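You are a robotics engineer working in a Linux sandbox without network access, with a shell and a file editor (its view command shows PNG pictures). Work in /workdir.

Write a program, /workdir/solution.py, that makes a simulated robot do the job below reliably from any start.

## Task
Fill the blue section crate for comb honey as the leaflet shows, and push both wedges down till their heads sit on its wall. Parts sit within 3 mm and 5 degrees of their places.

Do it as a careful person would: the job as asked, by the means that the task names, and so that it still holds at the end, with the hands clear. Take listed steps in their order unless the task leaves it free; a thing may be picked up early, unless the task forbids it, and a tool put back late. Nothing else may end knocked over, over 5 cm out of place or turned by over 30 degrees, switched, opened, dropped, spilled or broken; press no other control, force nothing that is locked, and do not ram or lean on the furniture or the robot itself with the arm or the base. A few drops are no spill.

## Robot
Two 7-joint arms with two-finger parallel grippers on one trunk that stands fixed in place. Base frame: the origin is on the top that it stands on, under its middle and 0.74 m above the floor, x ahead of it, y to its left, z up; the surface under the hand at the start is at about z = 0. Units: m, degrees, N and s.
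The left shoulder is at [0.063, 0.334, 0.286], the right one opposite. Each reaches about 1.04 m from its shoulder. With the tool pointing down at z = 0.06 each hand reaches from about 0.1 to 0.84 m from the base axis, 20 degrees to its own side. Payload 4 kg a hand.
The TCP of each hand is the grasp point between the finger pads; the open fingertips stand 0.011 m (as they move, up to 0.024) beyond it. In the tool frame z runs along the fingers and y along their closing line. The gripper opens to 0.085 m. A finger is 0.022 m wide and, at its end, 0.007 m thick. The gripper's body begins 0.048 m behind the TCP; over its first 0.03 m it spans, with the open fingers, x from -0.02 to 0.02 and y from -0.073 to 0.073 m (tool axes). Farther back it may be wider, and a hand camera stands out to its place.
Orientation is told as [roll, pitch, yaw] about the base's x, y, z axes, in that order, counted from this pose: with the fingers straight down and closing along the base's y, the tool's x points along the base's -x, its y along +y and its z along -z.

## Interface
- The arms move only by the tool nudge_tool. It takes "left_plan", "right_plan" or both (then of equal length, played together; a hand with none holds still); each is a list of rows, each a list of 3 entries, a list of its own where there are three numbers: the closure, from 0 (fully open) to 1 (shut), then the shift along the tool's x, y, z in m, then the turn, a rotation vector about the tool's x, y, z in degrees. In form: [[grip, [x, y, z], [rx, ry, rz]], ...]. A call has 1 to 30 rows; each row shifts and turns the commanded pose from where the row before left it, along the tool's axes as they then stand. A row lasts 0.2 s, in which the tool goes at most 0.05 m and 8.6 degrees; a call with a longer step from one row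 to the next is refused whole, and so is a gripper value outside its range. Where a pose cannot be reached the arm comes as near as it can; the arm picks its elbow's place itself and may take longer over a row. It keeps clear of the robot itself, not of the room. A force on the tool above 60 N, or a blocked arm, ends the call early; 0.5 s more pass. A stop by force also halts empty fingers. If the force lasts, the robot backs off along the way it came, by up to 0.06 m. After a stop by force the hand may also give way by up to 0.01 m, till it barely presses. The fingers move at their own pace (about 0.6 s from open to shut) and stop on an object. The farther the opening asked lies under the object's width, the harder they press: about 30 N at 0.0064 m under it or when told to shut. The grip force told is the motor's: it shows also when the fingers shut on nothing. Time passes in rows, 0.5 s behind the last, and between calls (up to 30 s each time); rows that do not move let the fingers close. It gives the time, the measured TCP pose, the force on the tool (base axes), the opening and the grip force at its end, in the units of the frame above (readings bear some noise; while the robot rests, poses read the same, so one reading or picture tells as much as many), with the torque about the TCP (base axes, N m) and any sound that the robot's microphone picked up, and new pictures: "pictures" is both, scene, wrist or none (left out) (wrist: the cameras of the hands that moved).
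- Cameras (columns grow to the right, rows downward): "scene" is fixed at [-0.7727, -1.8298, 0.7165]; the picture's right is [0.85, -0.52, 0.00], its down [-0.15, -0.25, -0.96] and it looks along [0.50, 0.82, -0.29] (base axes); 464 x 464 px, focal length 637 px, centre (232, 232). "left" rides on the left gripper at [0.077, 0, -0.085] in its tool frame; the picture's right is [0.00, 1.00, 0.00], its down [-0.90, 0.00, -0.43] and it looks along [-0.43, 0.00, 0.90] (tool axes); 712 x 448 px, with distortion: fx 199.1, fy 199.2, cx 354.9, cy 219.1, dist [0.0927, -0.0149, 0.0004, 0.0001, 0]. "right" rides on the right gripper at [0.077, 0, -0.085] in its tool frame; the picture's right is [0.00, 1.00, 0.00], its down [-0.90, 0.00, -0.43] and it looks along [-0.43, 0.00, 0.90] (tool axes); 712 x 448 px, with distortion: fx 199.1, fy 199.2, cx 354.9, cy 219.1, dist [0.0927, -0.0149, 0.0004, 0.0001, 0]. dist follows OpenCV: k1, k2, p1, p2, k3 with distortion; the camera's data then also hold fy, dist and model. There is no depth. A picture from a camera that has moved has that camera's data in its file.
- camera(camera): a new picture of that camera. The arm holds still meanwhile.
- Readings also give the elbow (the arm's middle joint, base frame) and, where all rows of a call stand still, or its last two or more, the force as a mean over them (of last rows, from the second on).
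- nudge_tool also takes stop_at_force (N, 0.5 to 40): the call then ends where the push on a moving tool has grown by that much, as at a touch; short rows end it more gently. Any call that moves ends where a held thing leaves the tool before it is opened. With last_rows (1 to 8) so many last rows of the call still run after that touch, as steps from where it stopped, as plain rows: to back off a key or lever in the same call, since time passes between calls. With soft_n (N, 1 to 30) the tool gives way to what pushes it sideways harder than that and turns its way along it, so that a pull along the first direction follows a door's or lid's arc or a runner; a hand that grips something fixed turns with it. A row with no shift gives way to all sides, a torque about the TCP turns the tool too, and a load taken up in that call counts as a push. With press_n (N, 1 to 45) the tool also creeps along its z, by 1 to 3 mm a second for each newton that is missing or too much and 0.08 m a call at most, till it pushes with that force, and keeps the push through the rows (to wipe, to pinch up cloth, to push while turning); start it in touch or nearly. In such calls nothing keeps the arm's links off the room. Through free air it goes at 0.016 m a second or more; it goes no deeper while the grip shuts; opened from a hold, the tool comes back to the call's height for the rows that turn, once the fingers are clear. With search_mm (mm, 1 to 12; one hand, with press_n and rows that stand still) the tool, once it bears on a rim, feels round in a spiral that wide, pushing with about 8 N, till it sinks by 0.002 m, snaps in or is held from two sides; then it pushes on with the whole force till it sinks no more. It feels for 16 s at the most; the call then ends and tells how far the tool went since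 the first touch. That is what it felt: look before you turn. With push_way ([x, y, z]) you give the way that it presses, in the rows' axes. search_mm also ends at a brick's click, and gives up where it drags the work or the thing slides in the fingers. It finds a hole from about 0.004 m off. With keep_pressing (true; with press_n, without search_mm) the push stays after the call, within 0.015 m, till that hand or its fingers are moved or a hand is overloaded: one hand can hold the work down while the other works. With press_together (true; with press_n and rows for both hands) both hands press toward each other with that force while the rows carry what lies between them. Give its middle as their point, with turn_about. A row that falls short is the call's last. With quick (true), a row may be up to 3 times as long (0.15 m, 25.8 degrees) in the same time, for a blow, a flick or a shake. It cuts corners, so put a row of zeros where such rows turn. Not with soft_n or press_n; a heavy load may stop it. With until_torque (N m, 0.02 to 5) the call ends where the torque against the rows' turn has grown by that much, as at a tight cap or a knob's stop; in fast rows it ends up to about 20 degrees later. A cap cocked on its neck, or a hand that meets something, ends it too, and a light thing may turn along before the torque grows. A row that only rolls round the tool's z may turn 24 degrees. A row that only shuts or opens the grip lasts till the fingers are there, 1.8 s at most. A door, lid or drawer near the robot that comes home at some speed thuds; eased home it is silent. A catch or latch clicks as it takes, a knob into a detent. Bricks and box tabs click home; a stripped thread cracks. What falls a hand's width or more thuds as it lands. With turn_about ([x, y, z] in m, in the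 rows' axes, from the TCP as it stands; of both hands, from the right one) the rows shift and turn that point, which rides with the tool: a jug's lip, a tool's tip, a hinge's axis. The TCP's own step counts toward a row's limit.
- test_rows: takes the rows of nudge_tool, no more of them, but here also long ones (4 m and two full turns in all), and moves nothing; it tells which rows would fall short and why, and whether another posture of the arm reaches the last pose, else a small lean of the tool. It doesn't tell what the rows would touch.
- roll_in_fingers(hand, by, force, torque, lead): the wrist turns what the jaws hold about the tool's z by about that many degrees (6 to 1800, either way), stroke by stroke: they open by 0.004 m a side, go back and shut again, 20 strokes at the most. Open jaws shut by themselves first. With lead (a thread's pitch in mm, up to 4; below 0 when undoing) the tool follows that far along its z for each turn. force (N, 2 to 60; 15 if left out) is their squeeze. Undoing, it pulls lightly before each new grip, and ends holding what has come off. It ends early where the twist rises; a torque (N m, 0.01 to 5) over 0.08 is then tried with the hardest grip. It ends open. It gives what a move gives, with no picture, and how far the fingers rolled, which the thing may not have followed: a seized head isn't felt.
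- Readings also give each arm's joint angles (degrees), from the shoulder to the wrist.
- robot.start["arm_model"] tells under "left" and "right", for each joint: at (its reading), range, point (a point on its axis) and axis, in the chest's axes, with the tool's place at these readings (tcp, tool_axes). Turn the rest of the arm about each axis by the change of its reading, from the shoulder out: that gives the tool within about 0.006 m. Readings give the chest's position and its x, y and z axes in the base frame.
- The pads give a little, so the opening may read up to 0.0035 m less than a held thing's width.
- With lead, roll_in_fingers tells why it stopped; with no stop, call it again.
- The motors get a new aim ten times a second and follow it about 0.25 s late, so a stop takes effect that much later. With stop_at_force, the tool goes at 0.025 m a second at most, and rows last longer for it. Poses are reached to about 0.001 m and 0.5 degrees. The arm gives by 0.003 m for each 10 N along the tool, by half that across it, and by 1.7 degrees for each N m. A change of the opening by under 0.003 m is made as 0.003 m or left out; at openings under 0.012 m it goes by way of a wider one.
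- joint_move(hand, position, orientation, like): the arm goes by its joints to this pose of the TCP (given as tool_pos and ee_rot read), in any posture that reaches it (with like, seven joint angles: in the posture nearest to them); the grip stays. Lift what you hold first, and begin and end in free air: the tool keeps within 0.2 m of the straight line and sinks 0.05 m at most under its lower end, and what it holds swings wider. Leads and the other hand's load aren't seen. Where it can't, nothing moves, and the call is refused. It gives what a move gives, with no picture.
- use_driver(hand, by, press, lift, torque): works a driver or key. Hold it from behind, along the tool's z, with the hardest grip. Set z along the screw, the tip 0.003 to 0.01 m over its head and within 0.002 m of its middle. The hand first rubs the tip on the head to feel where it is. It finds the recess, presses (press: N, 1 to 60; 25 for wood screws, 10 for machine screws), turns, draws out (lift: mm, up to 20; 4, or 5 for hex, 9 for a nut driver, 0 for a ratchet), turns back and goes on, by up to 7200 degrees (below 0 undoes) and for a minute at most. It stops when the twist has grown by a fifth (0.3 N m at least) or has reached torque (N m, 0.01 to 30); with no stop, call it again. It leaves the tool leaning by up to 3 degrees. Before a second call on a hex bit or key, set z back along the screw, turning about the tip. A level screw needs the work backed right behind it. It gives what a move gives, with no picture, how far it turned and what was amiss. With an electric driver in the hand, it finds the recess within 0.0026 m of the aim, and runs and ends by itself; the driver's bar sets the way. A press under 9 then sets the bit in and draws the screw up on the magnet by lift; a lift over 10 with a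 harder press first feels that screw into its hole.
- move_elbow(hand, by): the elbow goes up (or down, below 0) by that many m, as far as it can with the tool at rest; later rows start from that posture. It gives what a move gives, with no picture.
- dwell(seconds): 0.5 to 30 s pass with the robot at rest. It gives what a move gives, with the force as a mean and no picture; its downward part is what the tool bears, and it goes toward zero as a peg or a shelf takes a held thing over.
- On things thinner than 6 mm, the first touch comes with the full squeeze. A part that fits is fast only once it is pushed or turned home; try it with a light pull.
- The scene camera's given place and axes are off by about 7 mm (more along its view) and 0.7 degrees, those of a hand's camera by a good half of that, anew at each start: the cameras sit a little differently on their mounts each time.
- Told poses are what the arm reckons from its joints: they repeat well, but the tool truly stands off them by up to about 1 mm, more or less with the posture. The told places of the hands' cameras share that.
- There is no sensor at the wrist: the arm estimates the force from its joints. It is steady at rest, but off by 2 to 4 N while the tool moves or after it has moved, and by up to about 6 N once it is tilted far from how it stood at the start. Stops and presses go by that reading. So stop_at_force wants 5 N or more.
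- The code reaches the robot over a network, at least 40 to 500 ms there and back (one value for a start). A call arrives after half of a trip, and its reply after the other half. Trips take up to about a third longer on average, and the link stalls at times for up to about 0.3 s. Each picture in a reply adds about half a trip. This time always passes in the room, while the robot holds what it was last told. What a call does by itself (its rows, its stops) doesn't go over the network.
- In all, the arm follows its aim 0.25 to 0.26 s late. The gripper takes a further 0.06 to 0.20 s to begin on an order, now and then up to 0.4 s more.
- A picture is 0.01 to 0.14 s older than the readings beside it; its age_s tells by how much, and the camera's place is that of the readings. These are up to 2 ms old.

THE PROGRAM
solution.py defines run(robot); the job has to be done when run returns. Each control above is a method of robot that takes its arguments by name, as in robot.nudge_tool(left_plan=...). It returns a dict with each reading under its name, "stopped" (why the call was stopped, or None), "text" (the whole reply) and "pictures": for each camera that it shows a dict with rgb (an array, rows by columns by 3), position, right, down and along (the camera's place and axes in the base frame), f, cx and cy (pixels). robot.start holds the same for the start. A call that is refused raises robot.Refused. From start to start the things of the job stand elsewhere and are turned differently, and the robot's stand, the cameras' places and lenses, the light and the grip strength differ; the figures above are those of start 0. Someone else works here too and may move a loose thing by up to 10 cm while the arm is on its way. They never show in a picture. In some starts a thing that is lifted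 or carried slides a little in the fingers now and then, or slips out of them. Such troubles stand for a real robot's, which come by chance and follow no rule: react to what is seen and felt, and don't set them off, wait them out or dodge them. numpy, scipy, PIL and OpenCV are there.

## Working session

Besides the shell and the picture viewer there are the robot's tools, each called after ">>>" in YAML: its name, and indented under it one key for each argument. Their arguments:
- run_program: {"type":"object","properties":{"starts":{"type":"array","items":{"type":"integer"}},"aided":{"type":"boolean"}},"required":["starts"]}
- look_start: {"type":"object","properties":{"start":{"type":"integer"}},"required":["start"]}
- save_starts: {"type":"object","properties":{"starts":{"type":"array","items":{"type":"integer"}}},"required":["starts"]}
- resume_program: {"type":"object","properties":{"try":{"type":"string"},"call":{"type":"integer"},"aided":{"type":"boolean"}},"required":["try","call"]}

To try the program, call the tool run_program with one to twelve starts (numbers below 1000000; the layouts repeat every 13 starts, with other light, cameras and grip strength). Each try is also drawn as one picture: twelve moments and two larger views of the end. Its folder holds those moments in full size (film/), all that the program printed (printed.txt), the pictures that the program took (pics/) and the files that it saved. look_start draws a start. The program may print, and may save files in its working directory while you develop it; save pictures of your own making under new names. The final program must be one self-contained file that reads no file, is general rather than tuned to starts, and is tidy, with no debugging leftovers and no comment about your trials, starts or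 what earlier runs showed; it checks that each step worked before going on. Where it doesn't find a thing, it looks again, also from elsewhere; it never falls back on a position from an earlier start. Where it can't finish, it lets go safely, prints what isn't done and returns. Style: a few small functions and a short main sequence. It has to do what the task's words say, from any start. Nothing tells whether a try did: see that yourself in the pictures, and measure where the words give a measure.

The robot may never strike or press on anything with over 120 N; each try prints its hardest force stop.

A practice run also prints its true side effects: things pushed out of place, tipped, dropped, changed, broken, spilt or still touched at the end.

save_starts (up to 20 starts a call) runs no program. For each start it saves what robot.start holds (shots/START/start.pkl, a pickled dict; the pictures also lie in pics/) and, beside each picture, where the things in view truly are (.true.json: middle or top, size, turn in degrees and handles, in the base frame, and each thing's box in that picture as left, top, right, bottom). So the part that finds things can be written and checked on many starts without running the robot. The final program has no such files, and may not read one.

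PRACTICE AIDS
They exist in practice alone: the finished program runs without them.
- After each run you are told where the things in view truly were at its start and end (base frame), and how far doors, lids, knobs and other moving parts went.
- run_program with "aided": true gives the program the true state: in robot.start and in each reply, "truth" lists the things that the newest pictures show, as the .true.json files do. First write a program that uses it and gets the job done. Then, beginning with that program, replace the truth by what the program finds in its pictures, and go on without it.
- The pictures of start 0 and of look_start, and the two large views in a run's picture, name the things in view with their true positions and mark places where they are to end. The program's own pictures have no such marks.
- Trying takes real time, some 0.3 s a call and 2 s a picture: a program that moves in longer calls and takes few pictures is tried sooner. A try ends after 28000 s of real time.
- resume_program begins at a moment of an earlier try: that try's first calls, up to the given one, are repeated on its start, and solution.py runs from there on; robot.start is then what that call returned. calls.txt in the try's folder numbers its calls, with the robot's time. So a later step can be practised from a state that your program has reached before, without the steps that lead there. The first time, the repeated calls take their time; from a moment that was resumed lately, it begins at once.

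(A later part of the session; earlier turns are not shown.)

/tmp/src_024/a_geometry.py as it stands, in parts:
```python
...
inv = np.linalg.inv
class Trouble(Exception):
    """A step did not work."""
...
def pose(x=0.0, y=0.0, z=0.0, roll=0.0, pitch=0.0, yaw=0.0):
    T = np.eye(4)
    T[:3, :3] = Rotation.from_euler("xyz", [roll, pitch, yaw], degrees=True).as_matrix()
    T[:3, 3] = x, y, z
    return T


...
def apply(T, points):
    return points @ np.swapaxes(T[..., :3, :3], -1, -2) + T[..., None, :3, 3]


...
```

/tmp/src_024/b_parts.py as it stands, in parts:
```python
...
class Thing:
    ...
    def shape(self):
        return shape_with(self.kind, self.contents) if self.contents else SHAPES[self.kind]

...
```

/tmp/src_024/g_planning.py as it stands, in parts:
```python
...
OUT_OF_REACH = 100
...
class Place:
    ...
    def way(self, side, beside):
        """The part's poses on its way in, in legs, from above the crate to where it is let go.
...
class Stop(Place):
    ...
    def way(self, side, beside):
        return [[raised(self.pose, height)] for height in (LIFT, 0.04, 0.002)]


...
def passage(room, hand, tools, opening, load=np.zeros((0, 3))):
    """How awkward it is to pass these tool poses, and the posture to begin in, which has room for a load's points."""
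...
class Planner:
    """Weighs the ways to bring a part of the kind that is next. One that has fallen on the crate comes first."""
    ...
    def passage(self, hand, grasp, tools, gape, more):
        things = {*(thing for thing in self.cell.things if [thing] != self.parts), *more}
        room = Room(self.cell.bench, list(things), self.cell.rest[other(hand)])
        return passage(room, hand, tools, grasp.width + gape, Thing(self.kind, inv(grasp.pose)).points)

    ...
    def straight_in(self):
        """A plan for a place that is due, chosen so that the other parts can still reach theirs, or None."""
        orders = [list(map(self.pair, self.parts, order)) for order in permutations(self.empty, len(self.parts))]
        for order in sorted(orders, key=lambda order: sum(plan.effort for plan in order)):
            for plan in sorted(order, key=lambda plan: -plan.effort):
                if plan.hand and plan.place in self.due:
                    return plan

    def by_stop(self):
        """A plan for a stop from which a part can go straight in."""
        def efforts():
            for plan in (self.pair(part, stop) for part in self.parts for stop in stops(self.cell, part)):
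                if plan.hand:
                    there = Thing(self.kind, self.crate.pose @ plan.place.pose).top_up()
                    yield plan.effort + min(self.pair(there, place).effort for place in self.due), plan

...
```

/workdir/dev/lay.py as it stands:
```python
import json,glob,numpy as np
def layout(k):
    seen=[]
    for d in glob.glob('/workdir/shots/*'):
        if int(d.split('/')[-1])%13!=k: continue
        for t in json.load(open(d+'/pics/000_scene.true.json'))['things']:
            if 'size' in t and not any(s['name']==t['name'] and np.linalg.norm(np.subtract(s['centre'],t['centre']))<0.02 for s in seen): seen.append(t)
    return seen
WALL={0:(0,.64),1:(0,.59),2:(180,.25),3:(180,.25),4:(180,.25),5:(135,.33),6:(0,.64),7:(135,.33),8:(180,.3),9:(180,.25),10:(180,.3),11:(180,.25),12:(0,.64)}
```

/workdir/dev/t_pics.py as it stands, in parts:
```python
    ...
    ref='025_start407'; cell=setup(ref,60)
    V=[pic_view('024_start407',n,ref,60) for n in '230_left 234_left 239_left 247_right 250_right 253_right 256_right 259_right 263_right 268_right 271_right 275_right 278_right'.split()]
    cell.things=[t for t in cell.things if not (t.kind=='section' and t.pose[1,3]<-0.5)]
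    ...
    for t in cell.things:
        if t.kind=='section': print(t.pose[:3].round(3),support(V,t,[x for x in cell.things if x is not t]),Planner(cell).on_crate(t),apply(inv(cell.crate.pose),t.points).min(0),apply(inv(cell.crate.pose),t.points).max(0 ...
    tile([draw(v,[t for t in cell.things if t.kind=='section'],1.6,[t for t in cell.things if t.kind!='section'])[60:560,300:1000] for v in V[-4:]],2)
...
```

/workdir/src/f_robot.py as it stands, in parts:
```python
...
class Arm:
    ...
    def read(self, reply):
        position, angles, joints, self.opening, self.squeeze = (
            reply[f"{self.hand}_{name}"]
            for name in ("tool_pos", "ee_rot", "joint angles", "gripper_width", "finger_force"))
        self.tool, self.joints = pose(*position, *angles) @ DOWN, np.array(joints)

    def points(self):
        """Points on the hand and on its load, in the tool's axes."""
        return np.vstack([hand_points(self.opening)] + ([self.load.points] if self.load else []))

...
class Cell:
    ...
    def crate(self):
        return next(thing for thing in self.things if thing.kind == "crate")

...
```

```bash
cd /workdir; cat src/g_planning.py
```

```text
# ---------------------------------------------------------------- planning

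OUT_OF_REACH = 100


def at(x, y, z, roll=0.0, pitch=0.0, yaw=0.0):
    return pose(x * MM, y * MM, z * MM, roll, pitch, yaw)


@dataclass(eq=False)
class Place:
    """Where a part belongs, in the crate's axes: x along it, -y towards the wall with the ribs."""
    name: str
    kind: str
    pose: np.ndarray
    part: Thing = None

    def way(self, side, beside):
        """The part's poses on its way in, in legs, from above the crate to where it is let go.

        Each tight gap is entered one side at a time: the part is set lightly against that side before it passes the
        other. A board dips the end at which it is held, a section uses the separator and its neighbour."""
        x, y, z = self.pose[:3, 3] / MM
        away, against, dip = -3 * side, 1.6 * side, 3 * side
        if self.kind == "separator":
            return [[at(0, y, 110)], [at(0, y, 81)], [at(0, y, 58), at(away, y, 38, pitch=dip)],
                    [at(away, y, 24, pitch=dip), at(against, y, 24, pitch=dip), at(against, y, 18)],
                    [at(0, y, z + 0.3)]]
        if self.kind == "follower":
            return [[at(away, y - 10, 130)], [at(away, y - 10, 86, pitch=dip), at(away, y - 4, 86, pitch=dip)],
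                    [at(away, y - 4, 74.5, pitch=dip), at(against, y - 4, 74.5, pitch=dip), at(against, y - 4, 67)],
                    [at(0, y - 3, 9)], [at(0, y + 0.4, z + 0.5)]]
        if self.kind == "wedge":
            return [[at(x, y - 4, 120)], [at(x, y - 4, 81), at(x, y + 3.3, 81)],
                    [at(x, y + 3.3, 72), at(x, y + 0.6, z + 29)]]
        clear, down, last = x + np.sign(x) * np.array((3, -1.2, -0.3) if beside else (-3.5, -3.5, 0.5))
        if y > 0:
            return [[at(clear, y + 3, 125)], [at(clear, y + 3, 83)], [at(down, y - 1.4, 81), at(down, y - 1.4, 68)],
                    [at((down + x) / 2, y - 0.3, 10)], [at(last, y - 0.3, z + 0.3)]]
        # The front row leans outward, which leaves room for a finger between the rows.
        legs = [[(clear, 118)], [(clear, 78)], [(down, 76), (down, 63)], [((down + x) / 2, 5)], [(last, 0)]]
        return [[at(u, y, z + 3.6, roll=8) @ at(0, 0, up) for u, up in leg] for leg in legs]

    def tools(self, grasp, beside=False):
        """The tool's poses on that way, for a tool pose in the place's axes."""
        return [[T @ grasp for T in leg] for leg in self.way(1 if grasp[0, 3] > 0 else -1, beside)]


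class Stop(Place):
    """Where a part is set down to be taken anew."""

    def way(self, side, beside):
        return [[raised(self.pose, height)] for height in (LIFT, 0.04, 0.002)]


def leaflet_steps():
    """The places, in groups that are filled one after the other."""
    return [[Place("the separator", "separator", at(0, 11, 13.5))],
            [Place("a section of the back row", "section", at(x, 37, 5)) for x in (-54.5, 54.5)],
            [Place("a section of the front row", "section", at(x, -15, 5)) for x in (-54.5, 54.5)],
            [Place("the follower", "follower", at(0, -44, 5))],
            [Place("a wedge", "wedge", at(x, -59.5, 23)) for x in (-65, 65)]]


@dataclass(eq=False)
class Grasp:
    """The tool's pose in a part's axes, and the way off the side that the fingers reach over."""
    pose: np.ndarray
    out: np.ndarray
    width: float
    effort: float

    def backed(self, distance):
        return pose(*distance * self.out) @ self.pose

    def strain(self, T):
        """How awkwardly the hand stands at a part in this pose: leaning, with its camera below, or from the side."""
        camera, _, fingers_up = T[2, :3] @ self.pose[:3, :3]
        lean = np.degrees(np.arccos(np.clip(-fingers_up, -1, 1)))
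        if lean >= 100:
            return np.inf
        return lean / 20 + 4 * ramp(lean, 55, 90) + 2 * max(0, -camera) + 3 * (1 - T[2, :3] @ self.out)


# A hold is a pose on a side of the part (z out of it, y the closing line), the width there,
# how deep the fingers may reach, and where along that side. The makeshift ones only serve to reach a stop.
HOLDS = {"section": [(at(0, 0, 108), 48, (22, 18), (0, 25, -25, 42, -42))],
         "separator": [(at(0, 0, 74), 3, (27, 18), (0, 60, -60, 85, -85))],
         "follower": [(at(0, 0, 135), 10, (24, 18), (0,)), (at(0, 5, 110, -90, -90), 56, (10,), (0,))],
         "wedge": [(at(0, 0, 82, yaw=90), 24, (26, 18), (0, 4, -4)), (at(0, 0, 82), 20, (26, 18), (0,)),
                   (at(0, 10, 67, -90, -90), 24, (17,), (0,)), (at(12, 0, 67, pitch=90), 20, (20,), (0,))]}
MAKESHIFT = {"section": [(at(52.5, 24, 54, -90, -90), 3, (20,), (0, 15, -15))],
             "separator": [(at(0, 1.5, 37, -90), 74, (4,), (0, 45, -45, 90, -90)),
                           (at(118, 0, 55, pitch=90), 3, (22,), (0,))],
             "follower": [(at(108, 0, 62, pitch=90), 10, (24,), (0,)), (at(75, 0, 85), 10, (24,), (0,))],
             "wedge": [(at(0, 6, 22, -90, -90), 24, (9,), (0, 15)), (at(12, 2, 22, pitch=90), 8, (18,), (0,)),
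                       *((side @ pose(roll=roll), width, (11,), (0,))
                         for side, width, _, _ in HOLDS["wedge"][2:] for roll in (20, -20))]}
# Roll and pitch at which parts rest on the bench so that they can be taken from there to their places.
RESTS = {"section": [(0, 0), (0, 90), (0, 180), (0, 270)], "separator": [], "follower": [(90, 0)],
         "wedge": [(90, 0), (-90, 0), (0, 90), (0, -90)]}


@lru_cache
def grasps(kind, makeshift):
    found = []
    for side, width, depths, offsets in (MAKESHIFT if makeshift else HOLDS)[kind]:
        sides = [side] if side[2, 2] > 0.9 and not makeshift else [S @ side for S in symmetries(kind)]
        for side, offset, tilt, yaw, depth in product(sides, offsets, range(-70, 71, 10), (0, 180), depths):
            tips = at(offset, 0, 11 * abs(np.sin(np.radians(tilt))) - depth, pitch=tilt)
            T = side @ tips @ pose(yaw=yaw) @ DOWN @ pose(z=-fingertip(width * MM))
            found.append(Grasp(T, side[:3, 2], width * MM, abs(offset) / 25 + 3 * (depth < depths[0])))
    return found


def rests(part):
    """A part's resting poses about the origin that have about the same side up as it has now."""
    middle = Thing(part.kind, np.eye(4)).points.mean(0)
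    poses = [pose(roll=roll, pitch=pitch) @ pose(*-middle) for roll, pitch in RESTS[part.kind]]
    likeness = [T[2, :3] @ part.pose[2, :3] for T in poses]
    poses = [T for T, like in zip(poses, likeness) if like > max(likeness) - 0.3]
    return [raised(T, -Thing(part.kind, T).points[:, 2].min()) for T in poses]


def stop_poses(cell, part):
    """Where a part might be set down: a board in its rack, all but sections on something tall, any on bare bench."""
    random, bench = np.random.default_rng(len(cell.tries)), cell.bench
    for stand in cell.things:
        if stand.kind == "board rack" and part.kind in ("separator", "follower"):
            yield stand.pose @ at(0, 25 if part.kind == "follower" else -25, 10)
    for yaw, stand in product(range(0, 360, 30), cell.things):
        if stand.kind in ("crate", "section") and stand.pose[2, 2] > 0.99 and part.kind == "separator":
            yield stand.pose @ pose(z=stand.shape.high[2], yaw=yaw) @ at(0, 37, 1.5, roll=90)
    for number, rest in product(range(1000), rests(part)):
        T = pose(yaw=random.uniform(0, 360)) @ rest
        if part.kind != "section" and number < 40:
            yield cell.crate.pose @ at(random.uniform(-70, 70), 11, 113.5) @ T
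        T = pose(*random.normal(part.middle[:2], 0.08 + number / 4000)) @ T
        if bench.clearance(Thing(part.kind, T).points).min() > 0.025 and bench.depth(T[:3, 3]) < BENCH_WIDTH - 0.1:
            yield T


def stops(cell, part):
    """The first of those poses at which nothing else is."""
    room = Room(cell.bench, [thing for thing in cell.things if thing is not part], None)
    free = (T for T in stop_poses(cell, part) if room.gap(Thing(part.kind, T).points).min() > -0.002)
    return [Stop("a stop", part.kind, inv(cell.crate.pose) @ T) for T in islice(free, 80)]


def passage(room, hand, tools, opening, load=np.zeros((0, 3))):
    """How awkward it is to pass these tool poses, and the posture to begin in, which has room for a load's points."""
    options = [(np.inf, None)]
    for swivel in (0, 20, -20, 40, -40):
        joints = posture(hand, tools, swivel)
        play = joint_room(joints).min()
        if play > 4 and np.ptp(joints, axis=0).max() < 90 and abs(swivel) / 10 < options[-1][0]:
            gap = room.robot_gap(hand, joints, hand_points(opening)).min()
            if gap > 0.022 and room.robot_gap(hand, joints[0], load)[0] > 0.004:
                options.append((abs(swivel) / 10 + 5 * ramp(gap, 0.06, 0.022) + 3 * ramp(play, 15, 4), joints[0]))
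    effort, joints = min(options, key=lambda option: option[0])
    gap = -1 if joints is None else room.thing_gap(tools, hand_points(opening, 0.005)).min()
    return (effort + 3 * ramp(gap, 0.005, 0.001), joints) if gap > 0.001 else (np.inf, None)


@dataclass
class Plan:
    """How a part gets to a place. Without a hand, it doesn't."""
    effort: float
    part: Thing
    place: Place
    hand: str = None
    grasp: Grasp = None
    flip: np.ndarray = None
    over_part: np.ndarray = None
    over_place: np.ndarray = None


class Planner:
    """Weighs the ways to bring a part of the kind that is next. One that has fallen on the crate comes first."""

    def __init__(self, cell):
        self.cell, self.crate = cell, cell.crate
        group = next(group for group in cell.steps if not all(place.part for place in group))
        self.kind, self.due = group[0].kind, [place for place in group if not place.part]
        self.empty = [place for place in cell.places if place.kind == self.kind and not place.part]
        parts = [thing for thing in cell.things if thing.kind == self.kind]
        self.parts = [part for part in parts if self.on_crate(part)] or parts
        self.fetch, self.bring, self.pair = (lru_cache(None)(method) for method in (self.fetch, self.bring, self.pair))

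    def on_crate(self, part):
        return (np.abs(apply(inv(self.crate.pose), part.points)) < self.crate.shape.high)[:, :2].all(1).any()

    def passage(self, hand, grasp, tools, gape, more):
        things = {*(thing for thing in self.cell.things if [thing] != self.parts), *more}
        room = Room(self.cell.bench, list(things), self.cell.rest[other(hand)])
        return passage(room, hand, tools, grasp.width + gape, Thing(self.kind, inv(grasp.pose)).points)

    def fetch(self, part, grasp, hand):
        """The passage down to a part."""
        tools = [raised(part.pose @ grasp.backed(back), up) for back, up in ((0.025, LIFT - 0.025), (0.025, 0), (0, 0))]
        return self.passage(hand, grasp, np.array(tools), GAPE, [part])

    def bring(self, place, grasp, hand, flip):
        """The passage down to a place and off the part there, with the places filled that come before it."""
        legs, leaving = (place.tools(pose(yaw=flip) @ grasp.backed(back)) for back in (0, BACK_OFF))
        tools = self.crate.pose @ np.array([leg[0] for leg in legs[:-1]] + legs[-1] + leaving[-1])
        before = self.due if place in self.empty and place not in self.due else []
        return self.passage(hand, grasp, tools, RELEASE, [Thing(self.kind, self.crate.pose @ p.pose) for p in before])

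    def holds(self, part, place):
        """Efforts, grasps and flips for a part and a place, the easiest first.

        A section that leans may roll between the fingers, so it only goes to a stop."""
        options = grasps(self.kind, False)
        if isinstance(place, Stop):
            options = options + grasps(self.kind, True)
        elif self.kind == "section" and abs(part.pose[2, 1]) > 0.2:
            options = []
        options = [(grasp.effort + grasp.strain(part.pose) + grasp.strain(place.pose @ pose(yaw=flip)), grasp, flip)
                   for flip in ((0,) if self.kind == "wedge" else (0, 180)) for grasp in options]
        return sorted(options, key=lambda option: option[0])

    def times_tried(self, hand, tool):
        earlier = [plan.part.pose @ plan.grasp.pose for plan in self.cell.tries if plan.hand == hand]
        return sum((apart(T, tool) < (0.02, 25)).all() for T in earlier)

    def pair(self, part, place):
        """The best plan for a part and a place."""
        best = Plan(OUT_OF_REACH, part, place)
        for (effort, grasp, flip), hand in product(self.holds(part, place), HANDS):
            if effort < best.effort and effort + self.fetch(part, grasp, hand)[0] < best.effort:
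                first, over_part = self.fetch(part, grasp, hand)
                second, over_place = self.bring(place, grasp, hand, flip)
                swing = 0 if over_place is None else np.abs(over_part - over_place).max() / 120
                effort += first + second + swing + 5 * self.times_tried(hand, part.pose @ grasp.pose)
                if effort < best.effort:
                    best = Plan(effort, part, place, hand, grasp, pose(yaw=flip), over_part, over_place)
        return best

    def straight_in(self):
        """A plan for a place that is due, chosen so that the other parts can still reach theirs, or None."""
        orders = [list(map(self.pair, self.parts, order)) for order in permutations(self.empty, len(self.parts))]
        for order in sorted(orders, key=lambda order: sum(plan.effort for plan in order)):
            for plan in sorted(order, key=lambda plan: -plan.effort):
                if plan.hand and plan.place in self.due:
                    return plan

    def by_stop(self):
        """A plan for a stop from which a part can go straight in."""
        def efforts():
            for plan in (self.pair(part, stop) for part in self.parts for stop in stops(self.cell, part)):
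                if plan.hand:
                    there = Thing(self.kind, self.crate.pose @ plan.place.pose).top_up()
                    yield plan.effort + min(self.pair(there, place).effort for place in self.due), plan

        ways = list(islice((way for way in efforts() if way[0] < OUT_OF_REACH), 8))
        if not ways:
            raise Trouble(f"no hand can take the {self.kind}")
        return min(ways, key=lambda way: way[0])[1]


def plan_next(cell):
    planner = Planner(cell)
    return planner.straight_in() or planner.by_stop()


def plan_press(cell, head):
    """The hand, its posture above a wedge, and the tool pose at which shut fingertips have the wedge's head home."""
    options = []
    for tilt, hand, yaw in product((0, 15, -15, 30, -30), HANDS, range(0, 360, 30)):
        if all(abs(tilt) / 5 < option[0] for option in options):
            tips = raised(head, 0.011 * abs(np.sin(np.radians(tilt)))) @ pose(yaw=yaw) @ pose(pitch=tilt)
            tool = tips @ DOWN @ pose(z=-fingertip(0))
            way = np.array([raised(tool, height) for height in (0.12, 0.08, 0.04, 0.02, 0.003)])
            effort, joints = passage(Room(cell.bench, cell.things, cell.rest[other(hand)]), hand, way, 0)
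            if joints is not None:
                effort += abs(tilt) / 5 + np.abs(joints - cell.arms[hand].joints).max() / 120
                options.append((effort, hand, joints, tool))
    if not options:
        raise Trouble("no hand can press a wedge")
    return min(options, key=lambda option: option[0])[1:]
```

```bash
cd /workdir; sed -i 's/234_left/234_right/' dev/t_pics.py; ls runs/024_start407/pics | grep png | tr '\n' ' '; OMP_NUM_THREADS=1 timeout 550 python dev/t_pics.py
```

```text
000_left.png 000_right.png 000_scene.png 006_right.png 012_left.png 017_left.png 021_left.png 029_right.png 033_right.png 036_right.png 040_right.png 044_right.png 054_left.png 058_left.png 069_left.png 070_right.png 073_left.png 074_right.png 078_left.png 079_right.png 083_left.png 084_right.png 087_left.png 088_right.png 092_left.png 093_right.png 099_left.png 100_right.png 109_right.png 112_right.png 124_right.png 125_left.png 129_right.png 130_left.png 133_right.png 134_left.png 137_right.png 138_left.png 142_right.png 143_left.png 146_right.png 147_left.png 152_right.png 153_left.png 161_right.png 164_right.png 179_right.png 181_left.png 184_right.png 185_left.png 188_right.png 189_left.png 192_right.png 193_left.png 197_right.png 198_left.png 201_right.png 202_left.png 207_right.png 208_left.png 217_right.png 221_right.png 230_left.png 234_right.png 239_left.png 247_right.png 250_right.png 253_right.png 256_right.png 259_right.png 263_right.png 268_right.png 271_right.png 275_right.png 278_right.png 285_right.png 288_right.png 299_right.png 300_left.png 303_right.png 304_left.png 307_right.png 308_left.png 311_right.png 312_left.png 315_right.png 316_left.png 319_right.png 320_left.png 323_right.png 324_left.png 327_right.png 328_left.png 332_right.png 333_left.png 342_left.png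 346_right.png 351_left.png 358_right.png 362_right.png 365_right.png 368_right.png 371_right.png 374_right.png 381_left.png 386_right.png 389_right.png 392_right.png 401_left.png 404_left.png 414_left.png 415_right.png 418_left.png 419_right.png 422_left.png 423_right.png 426_left.png 427_right.png 430_left.png 431_right.png 434_left.png 435_right.png 440_left.png 441_right.png 450_right.png 453_right.png 463_right.png 466_right.png 469_right.png 472_right.png 483_right.png 486_right.png 496_right.png 497_left.png 500_right.png 501_left.png 504_right.png 505_left.png 508_right.png 509_left.png 513_right.png 514_left.png 517_right.png 518_left.png 523_right.png 524_left.png 529_left.png 532_left.png 545_left.png 546_right.png 549_left.png 550_right.png 553_left.png 554_right.png 557_left.png 558_right.png 561_left.png 562_right.png 565_left.png 566_right.png 569_left.png 570_right.png 575_left.png 576_right.png 586_right.png 589_right.png 601_right.png 602_left.png 605_right.png 606_left.png 610_right.png 611_left.png 614_right.png 615_left.png 620_right.png 621_left.png 627_left.png 630_left.png 640_left.png 641_right.png 644_left.png 645_right.png 648_left.png 649_right.png 652_left.png 653_right.png 658_left.png 659_right.png 666_right.png 678_left.png 686_left.png 689_left.png 696_right.png 699_right.png crate True [ 0.212 -0.338  0.   ]
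section True [ 0.373 -0.271 -0.   ]
follower True [ 0.132 -0.047  0.01 ]
wedge rack True [ 0.339 -0.078  0.   ]
wedge True [ 0.319 -0.107  0.01 ]
wedge True [ 0.356 -0.047  0.01 ]
board rack True [ 0.156 -0.055  0.   ]
['section']
[[-0.664 -0.747 -0.001  0.373]
 [ 0.747 -0.664 -0.002 -0.271]
 [ 0.    -0.002  1.     0.   ]] 0.7462583065076647 False [ 0.002 -0.217  0.   ] [ 0.116 -0.111  0.109]
[[-0.052 -0.954 -0.295  0.333]
 [ 0.999 -0.05  -0.016 -0.306]
 [ 0.    -0.296  0.955  0.007]] 0.7673681550678354 False [-0.028 -0.145 -0.   ] [ 0.08  -0.067  0.117]
in r e5 w48 lean 0>0 6s
```

```bash
cd /workdir; grep -n "def tile" -A12 dev/t_state.py dev/lib.py | head -40; ls -t /tmp/*.png | head -3
```

```text
dev/lib.py:31:def tile(ims,cols,out='/tmp/m.png'):
dev/lib.py-32-    H=max(i.shape[0] for i in ims);W=max(i.shape[1] for i in ims)
dev/lib.py-33-    ims=[np.pad(i,((0,H-i.shape[0]),(0,W-i.shape[1]),(0,0))) for i in ims]
dev/lib.py-34-    while len(ims)%cols: ims.append(ims[0]*0)
dev/lib.py-35-    cv2.imwrite(out,np.vstack([np.hstack(ims[i:i+cols]) for i in range(0,len(ims),cols)]).astype(np.uint8))
dev/lib.py-36-def mmdeg(v): return np.r_[v[:3]*1000,np.degrees(v[3:])].round(2)
dev/lib.py-37-SURVEYS=sorted((g.split('/')[-1] for g in glob.glob('/workdir/runs/009_*')+glob.glob('/workdir/runs/010_*')),key=lambda r:int(r.split('start')[1])%13)
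dev/lib.py-38-def start_of(run): return int(run.split('start')[1])
dev/lib.py-39-def load_view(run,n):
dev/lib.py-40-    """one view with the state it was taken in -> view, things, held"""
dev/lib.py-41-    import os
dev/lib.py-42-    run=glob.glob(f'/workdir/runs/{run}*')[0] if '/' not in run and not os.path.isdir(f'/workdir/runs/{run}') else f'/workdir/runs/{run}'
dev/lib.py-43-    d=pickle.load(open(f'{run}/v{n:03d}.pkl','rb')); name=d['name']; a=d['arms'][name]
/tmp/m.png
/tmp/014_start21.png
/tmp/014_start17.png
```

View /tmp/m.png

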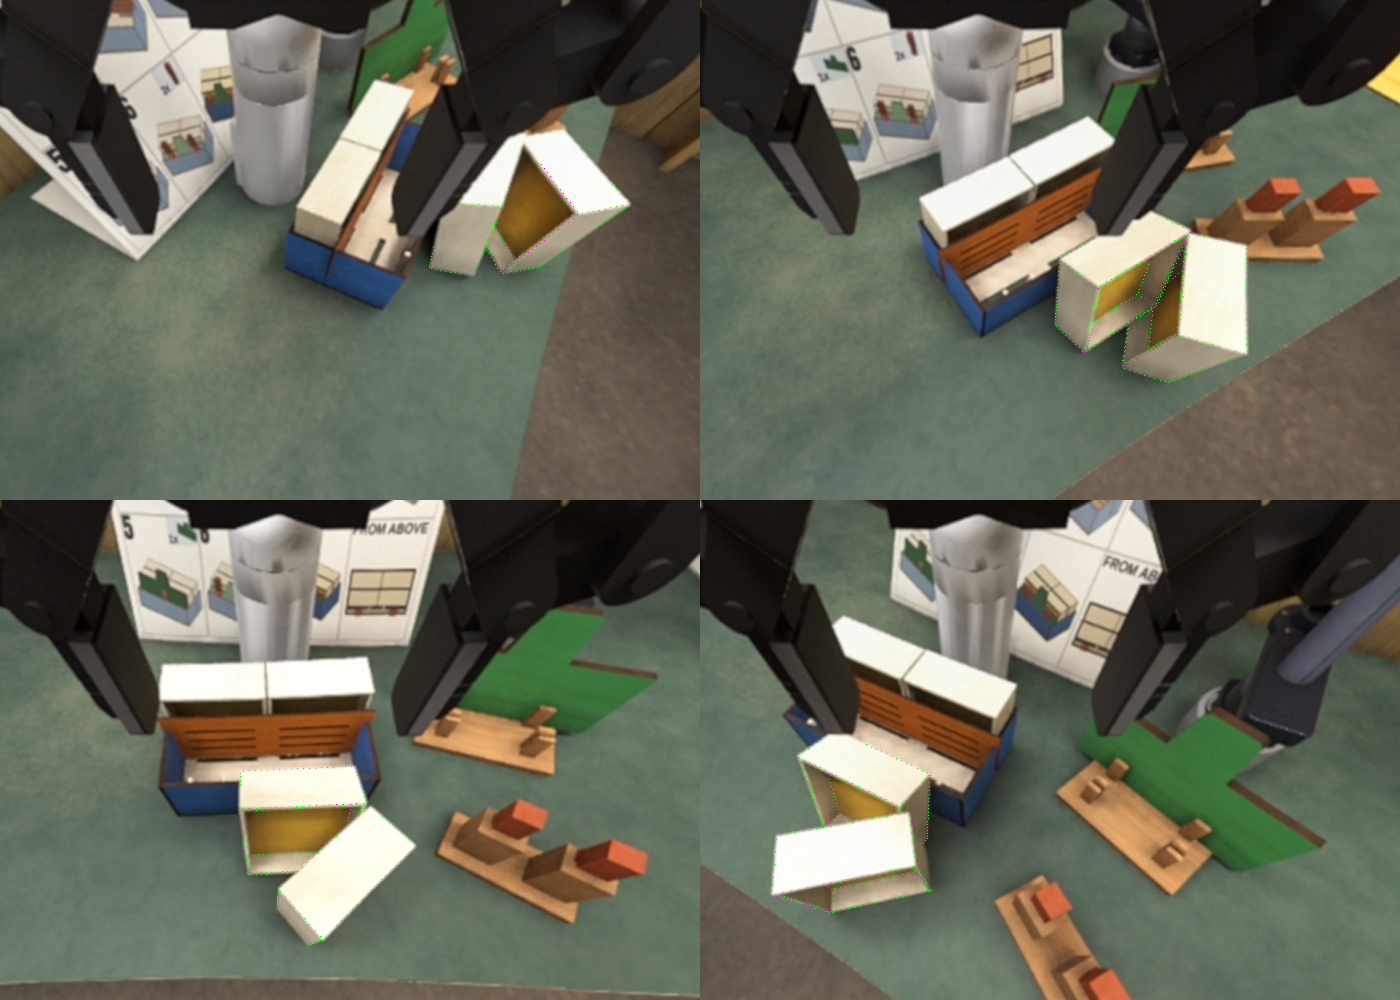

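```bash
cd /workdir; cat dev/ed.py; python - <<'EOF'
exec(open('dev/ed.py').read())
import re
p='src/g_planning.py'; s=open(p).read()
old=s[s.index('class Planner:'):s.index('    def passage(self, hand')]
new='''class Planner:
    """Weighs the ways to bring one of some like parts to the empty places of a group."""

    def __init__(self, cell, parts, group):
        self.cell, self.crate, self.parts, self.kind = cell, cell.crate, parts, group[0].kind
        self.due = [place for place in group if not place.part]
        self.empty = [place for place in cell.places if place.kind == self.kind and not place.part]
        self.fetch, self.bring, self.pair = (lru_cache(None)(method) for method in (self.fetch, self.bring, self.pair))

'''
s=s.replace(old,new)
old=s[s.index('        ways = list(islice((way for way in efforts()'):s.index('def plan_press')]
new='''        ways = islice((way for way in efforts() if way[0] < OUT_OF_REACH), 8)
        return min(ways, key=lambda way: way[0], default=(None, None))[1]


def propped(part, crate):
    """Whether a part leans, lies on something or has fallen into the crate."""
    inside = (np.abs(apply(inv(crate.pose), part.points)) < crate.shape.high)[:, :2].all(1).any()
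    return inside or np.abs(part.pose[2, :3]).max() < 0.99 or part.points[:, 2].min() > 0.02


def plan_next(cell):
    """A plan for a part of the kind that is next. A propped one comes first, before its prop is taken away."""
    group = next(group for group in cell.steps if not all(place.part for place in group))
    parts = [thing for thing in cell.things if thing.kind == group[0].kind]
    first = [part for part in parts if propped(part, cell.crate)]
    for choice in [first, parts] if 0 < len(first) < len(parts) else [parts]:
        planner = Planner(cell, choice, group)
        if plan := planner.straight_in() or planner.by_stop():
            return plan
    raise Trouble(f"no hand can take the {group[0].kind}")


'''
s=s.replace(old,new).replace('"""A plan for a stop from which a part can go straight in."""','"""A plan for a stop from which a part can go straight in, or None."""')
open(p,'w').write(s)
EOF
grep -n "Planner" dev/*.py | head; python dev/build.py hooks; sed -i 's/Planner(cell).on_crate(t)/propped(t,cell.crate)/' dev/t_pics.py; OMP_NUM_THREADS=1 timeout 550 python dev/t_pics.py | tail -8
```

```text
def sub(p,*pairs):
    p='/workdir/'+p; s=open(p).read()
    for a,b in pairs:
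        assert a in s,(p,a)
        s=s.replace(a,b)
    open(p,'w').write(s)
def cut(p,a,b,new):
    """replace from marker a up to marker b (None: the end)"""
    p='/workdir/'+p; s=open(p).read(); i=s.index(a); j=len(s) if b is None else s.index(b,i+1)
    open(p,'w').write(s[:i]+new+s[j:])
dev/t_pics.py:21:        if t.kind=='section': print(t.pose[:3].round(3),support(V,t,[x for x in cell.things if x is not t]),Planner(cell).on_crate(t),apply(inv(cell.crate.pose),t.points).min(0),apply(inv(cell.crate.pose),t.points).max(0))
1888 lines
['section']
[[-0.664 -0.747 -0.001  0.373]
 [ 0.747 -0.664 -0.002 -0.271]
 [ 0.    -0.002  1.     0.   ]] 0.7462583065076647 False [ 0.002 -0.217  0.   ] [ 0.116 -0.111  0.109]
[[-0.052 -0.954 -0.295  0.333]
 [ 0.999 -0.05  -0.016 -0.306]
 [ 0.    -0.296  0.955  0.007]] 0.7673681550678354 True [-0.028 -0.145 -0.   ] [ 0.08  -0.067  0.117]
STOP z1 r e10 w48 lean 43>40 | in r e5 w48 lean 0>0 26s
```

```bash
cd /workdir; cat dev/t_real.py; cat dev/collect.py | head -60; cat src/ea_finding.py | sed -n 60,165p; grep -n "top_up" -B1 -A8 src/b_parts.py
```

```text
# plans for the states in which parts really lay after drops
exec(open('/workdir/dev/t_state.py').read().split("if sys.argv[0]")[0])
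from multiprocessing import Pool
import re,warnings; warnings.simplefilter('ignore')
def cases():
    for f in sorted(glob.glob('/workdir/runs/0[12]*/log.txt')):
        run=f.split('/')[-2]; seen=[]
        if run<'017': continue
        for m in re.finditer(r'FALLEN (\w+) v(\d+) \[([^\]]*)\]',open(f).read()):
            p=np.array(m[3].split(),float)
            if os.path.exists(f'/workdir/runs/{run}/v{int(m[2])+1:03d}.pkl') and not any(k==m[1] and norm(p-q)<0.01 for k,q in seen):
                seen.append((m[1],p)); yield run,int(m[2])+1,m[1],tuple(p)
def state(run,n,kind,p):
    cell=setup(run,n); t=min((x for x in cell.things if x.kind==kind),key=lambda x:norm(x.middle-p))
    assert norm(t.middle-p)<0.02
    for x in [x for x in cell.things if x.kind==kind and x is not t]: x.kind,x.contents='junk',(Thing(kind,np.eye(4)),)
    last=[q for q in cell.places if q.kind==kind and not q.part][-1]
    for q in cell.places[:cell.places.index(last)]: q.part=q.part or Thing(q.kind,q.pose)
    return cell,t
def one(a):
    try: cell,t=state(*a)
    except Exception as e: return f'{a[:3]} skipped {e!r}'
    return f"{a[:3]} {t.middle.round(2)} up {t.pose[2,:3].round(1)}: "+story(cell)
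if __name__=='__main__':
    C=list(cases()); print(len(C)); sel=eval(sys.argv[1]) if len(sys.argv)>1 else range(len(C))
    with Pool(2,maxtasksperchild=4) as p:
        for i,l in zip(sel,p.imap(one,[C[i] for i in sel])): print(i,l,flush=True)
def run(robot):
    cell=Cell(robot)
    log('wall',cell.wall)
    for h in sorted(HANDS,key=lambda h:-abs(cell.arms[h].tool[1,3])):
        cell.park(cell.arms[h]); cell.views.append(cell.look(cell.arms[h]))
    cell.wall=find_wall(cell.views); log('wall',cell.wall)
    g=plane(0.05,0.01)
    m=sum(ndimage.gaussian_filter(sample(v.maps['blue'],v.project(g)),5) for v in cell.views)
    m=m*(cell.wall[2]-g[...,:2]@cell.wall[:2]>0.25)
    c=g.reshape(-1,3)[m.argmax(),:2]; log('crate',c)
    cell.views+=cell.survey(c,0.48,7)
    cell.wall=find_wall(cell.views); log('wall',cell.wall)
        if share > SEEN + 0.05 and stands and vacant(thing, [*others, *found]):
            found.append(thing)
    return found[:count]


def wedges_in(rack, views, others):
    """The wedges that stand in the rack. Their heads sit off its middle, away from the side that overhangs."""
    wedges = [Thing("wedge", rack.pose @ pose(x, 0, 0.01)) for x in (-0.035, 0.035)]
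    shares = examine(views, {rack: STANDING, **dict.fromkeys(wedges, STANDING)}, others)
    wedges = [wedge for wedge, share in zip(wedges, shares[1:]) if share > PLAINLY_SEEN and vacant(wedge, others)]
    if sum(between(rack.pose, wedge.pose)[1] for wedge in wedges) < 0:
        for wedge in wedges:
            wedge.pose = wedge.pose @ pose(yaw=180)
    return wedges


def rack_under(separator, follower):
    """The rack in which the two boards stand, if they do."""
    across = follower.pose[:3, 3] - separator.pose[:3, 3]
    if abs(norm(across) - 0.05) < 0.006 and min(separator.pose[2, 2], follower.pose[2, 2]) > 0.99:
        along = separator.pose[:2, 0] * np.sign(across @ separator.pose[:3, 1])
        middle = separator.pose[:2, 3] + across[:2] / 2
        return Thing("board rack", pose(*middle, yaw=np.degrees(np.arctan2(along[1], along[0]))))


def plain_bench(view, room):
    """Which pixels should show the bare bench."""
    eye, rays = view.frame[:3, 3], view.lens.rays @ view.frame[:3, :3].T
    ends = eye - eye[2] * rays / np.minimum(rays[..., 2:], -0.01)
    plain = (room.bench.gap(ends + MM * UP) > 0) & (room.bench.depth(ends) < BENCH_WIDTH)
    for thing in room.things:
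        local = inv(thing.pose)
        plain[plain] = ~thing.shape.blocks_way(apply(local, eye[None])[0], apply(local, ends[plain]))
    return cv2.resize(plain.astype(np.float32), view.lens.size)


def oddness(views, kind, room, centre, radius):
    """How much each free cell of the space round a centre looks like a part of this kind, and not like the bench."""
    material = {"section": "cream", "separator": "brown"}.get(kind, SIGNS[kind][0])
    for view in views:
        unexpected = 0.65 + 0.35 * plain_bench(view, room)
        view.maps["odd"] = view.maps[material] * unexpected - 1.5 * np.float32(view.maps["bench"])
    grids = (plane(z, VOXEL, centre, (radius, radius)) for z in np.arange(-VOXEL, 0.22, VOXEL))
    return np.dstack([np.where(room.gap(grid) > -MM, slice_map(views, "odd", grid), -0.5) for grid in grids])


def tumbles(views, kind, room, centre, radius):
    """Poses, however turned, at which the colours suggest a fallen part.

    Random poses climb towards them, and the worse half drops out after each stage."""
    shape, random = SHAPES[kind], np.random.default_rng(len(views))
    field, origin = oddness(views, kind, room, centre, radius), np.r_[np.subtract(centre, radius), -VOXEL]
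    cloud = random.uniform(shape.low - 0.015, shape.high + 0.015, (30000, 3))
    inner = random.choice(shape.surface(0.008), 200)
    outer = random.choice(cloud[np.abs(shape.distance(cloud) - 0.011) < 0.004], 200)
    points = np.vstack([inner, outer]) - inner.mean(0)
    chance = field.ravel().clip(1e-6).astype(float) ** 3
    poses, scores = np.tile(np.eye(4), (1600, 1, 1)), np.full(1600, -np.inf)
    poses[:, :3, :3] = Rotation.from_quat(random.normal(size=(1600, 4))).as_matrix()
    cells = random.choice(len(chance), 1600, p=chance / chance.sum())
    poses[:, :3, 3] = origin + VOXEL * np.transpose(np.unravel_index(cells, field.shape))
    for reach, rounds in (0.02, 12), (0.012, 18), (0.008, 30), (0.005, 40), (0.003, 40):
        for _ in range(rounds):
            moves, size = poses.copy(), reach * random.random((len(poses), 1))
            shifts, turns = size * random.normal(size=(2, len(poses), 3))
            moves[:, :3, 3] += shifts
            moves[:, :3, :3] = moves[:, :3, :3] @ Rotation.from_rotvec(2 * turns / shape.radius).as_matrix()
            where = np.moveaxis(apply(moves, points) - origin, -1, 0) / VOXEL
            seen = ndimage.map_coordinates(field, where, order=1, cval=-0.5)
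            new = seen[:, :200].mean(1) - 0.7 * seen[:, 200:].clip(0).mean(1)
            poses[new > scores], scores = moves[new > scores], np.maximum(new, scores)
        better = np.argsort(-scores)[:len(poses) // 2]
        poses, scores = poses[better], scores[better]
    poses = poses @ pose(*-inner.mean(0))
    while len(poses):
        yield poses[0]
        poses = poses[shape.distance(apply(inv(poses[0]) @ poses, shape.corners.reshape(-1, 3))).max(1) > 0.015]


def lookalikes(kind, T):
    """Poses at which a part fills nearly the same space."""
    turns = product((0,) if kind == "section" else (0, 180), (0, 90, 180, 270) if kind == "wedge" else (0,))
    return [T @ pose(z=-0.05 * (kind == "follower" and roll > 0)) @ turned(kind, roll=roll, yaw=yaw)
            for roll, yaw in turns]


def resting(part, room):
    """Whether a part is in nothing, and lies on something known or as low as on the flat things about."""
    gaps = room.gap(part.points)
    return (gaps > -0.002).mean() > 0.75 and (gaps.min() < 0.006 or part.points[:, 2].min() < 0.05)


def find_fallen(views, kind, room, centre):
    """One more part of a kind that lies round a centre in any way, if the views show it."""
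    tried = [(PLAINLY_SEEN, None)]
    for guess in islice(tumbles(views, kind, room, centre, 0.3), 6):
        for blurs in (8, *BLURS), BLURS[1:]:
            parts = [Thing(kind, T) for T in lookalikes(kind, guess)]
            shares = [examine(views, {part: FALLEN}, room.things, KNOWN_MOUNT, blurs)[0] for part in parts]
            share, part = max(shares), parts[np.argmax(shares)]
            guess = part.pose
            if resting(part, room) and vacant(part, room.things):
                tried.append((share, part.top_up()))
        if max(share for share, _ in tried) > 0.7:
            break
    return max(tried, key=lambda entry: entry[0])[1]
71-
72:    def top_up(self):
73-        """The thing, with that of its like sides as its top that faces up the most."""
74-        return replace(self, pose=max((self.pose @ S for S in symmetries(self.kind)[::2]), key=lambda T: T[2, 2]))
75-
76-
77-BENCH_WIDTH, LEAFLET_HEIGHT, LEAFLET_FEET = 0.70, 0.27, (0.13, 0.31)
78-CHART_STEP, CHART_REACH = 0.005, 1.5
79-
80-
```

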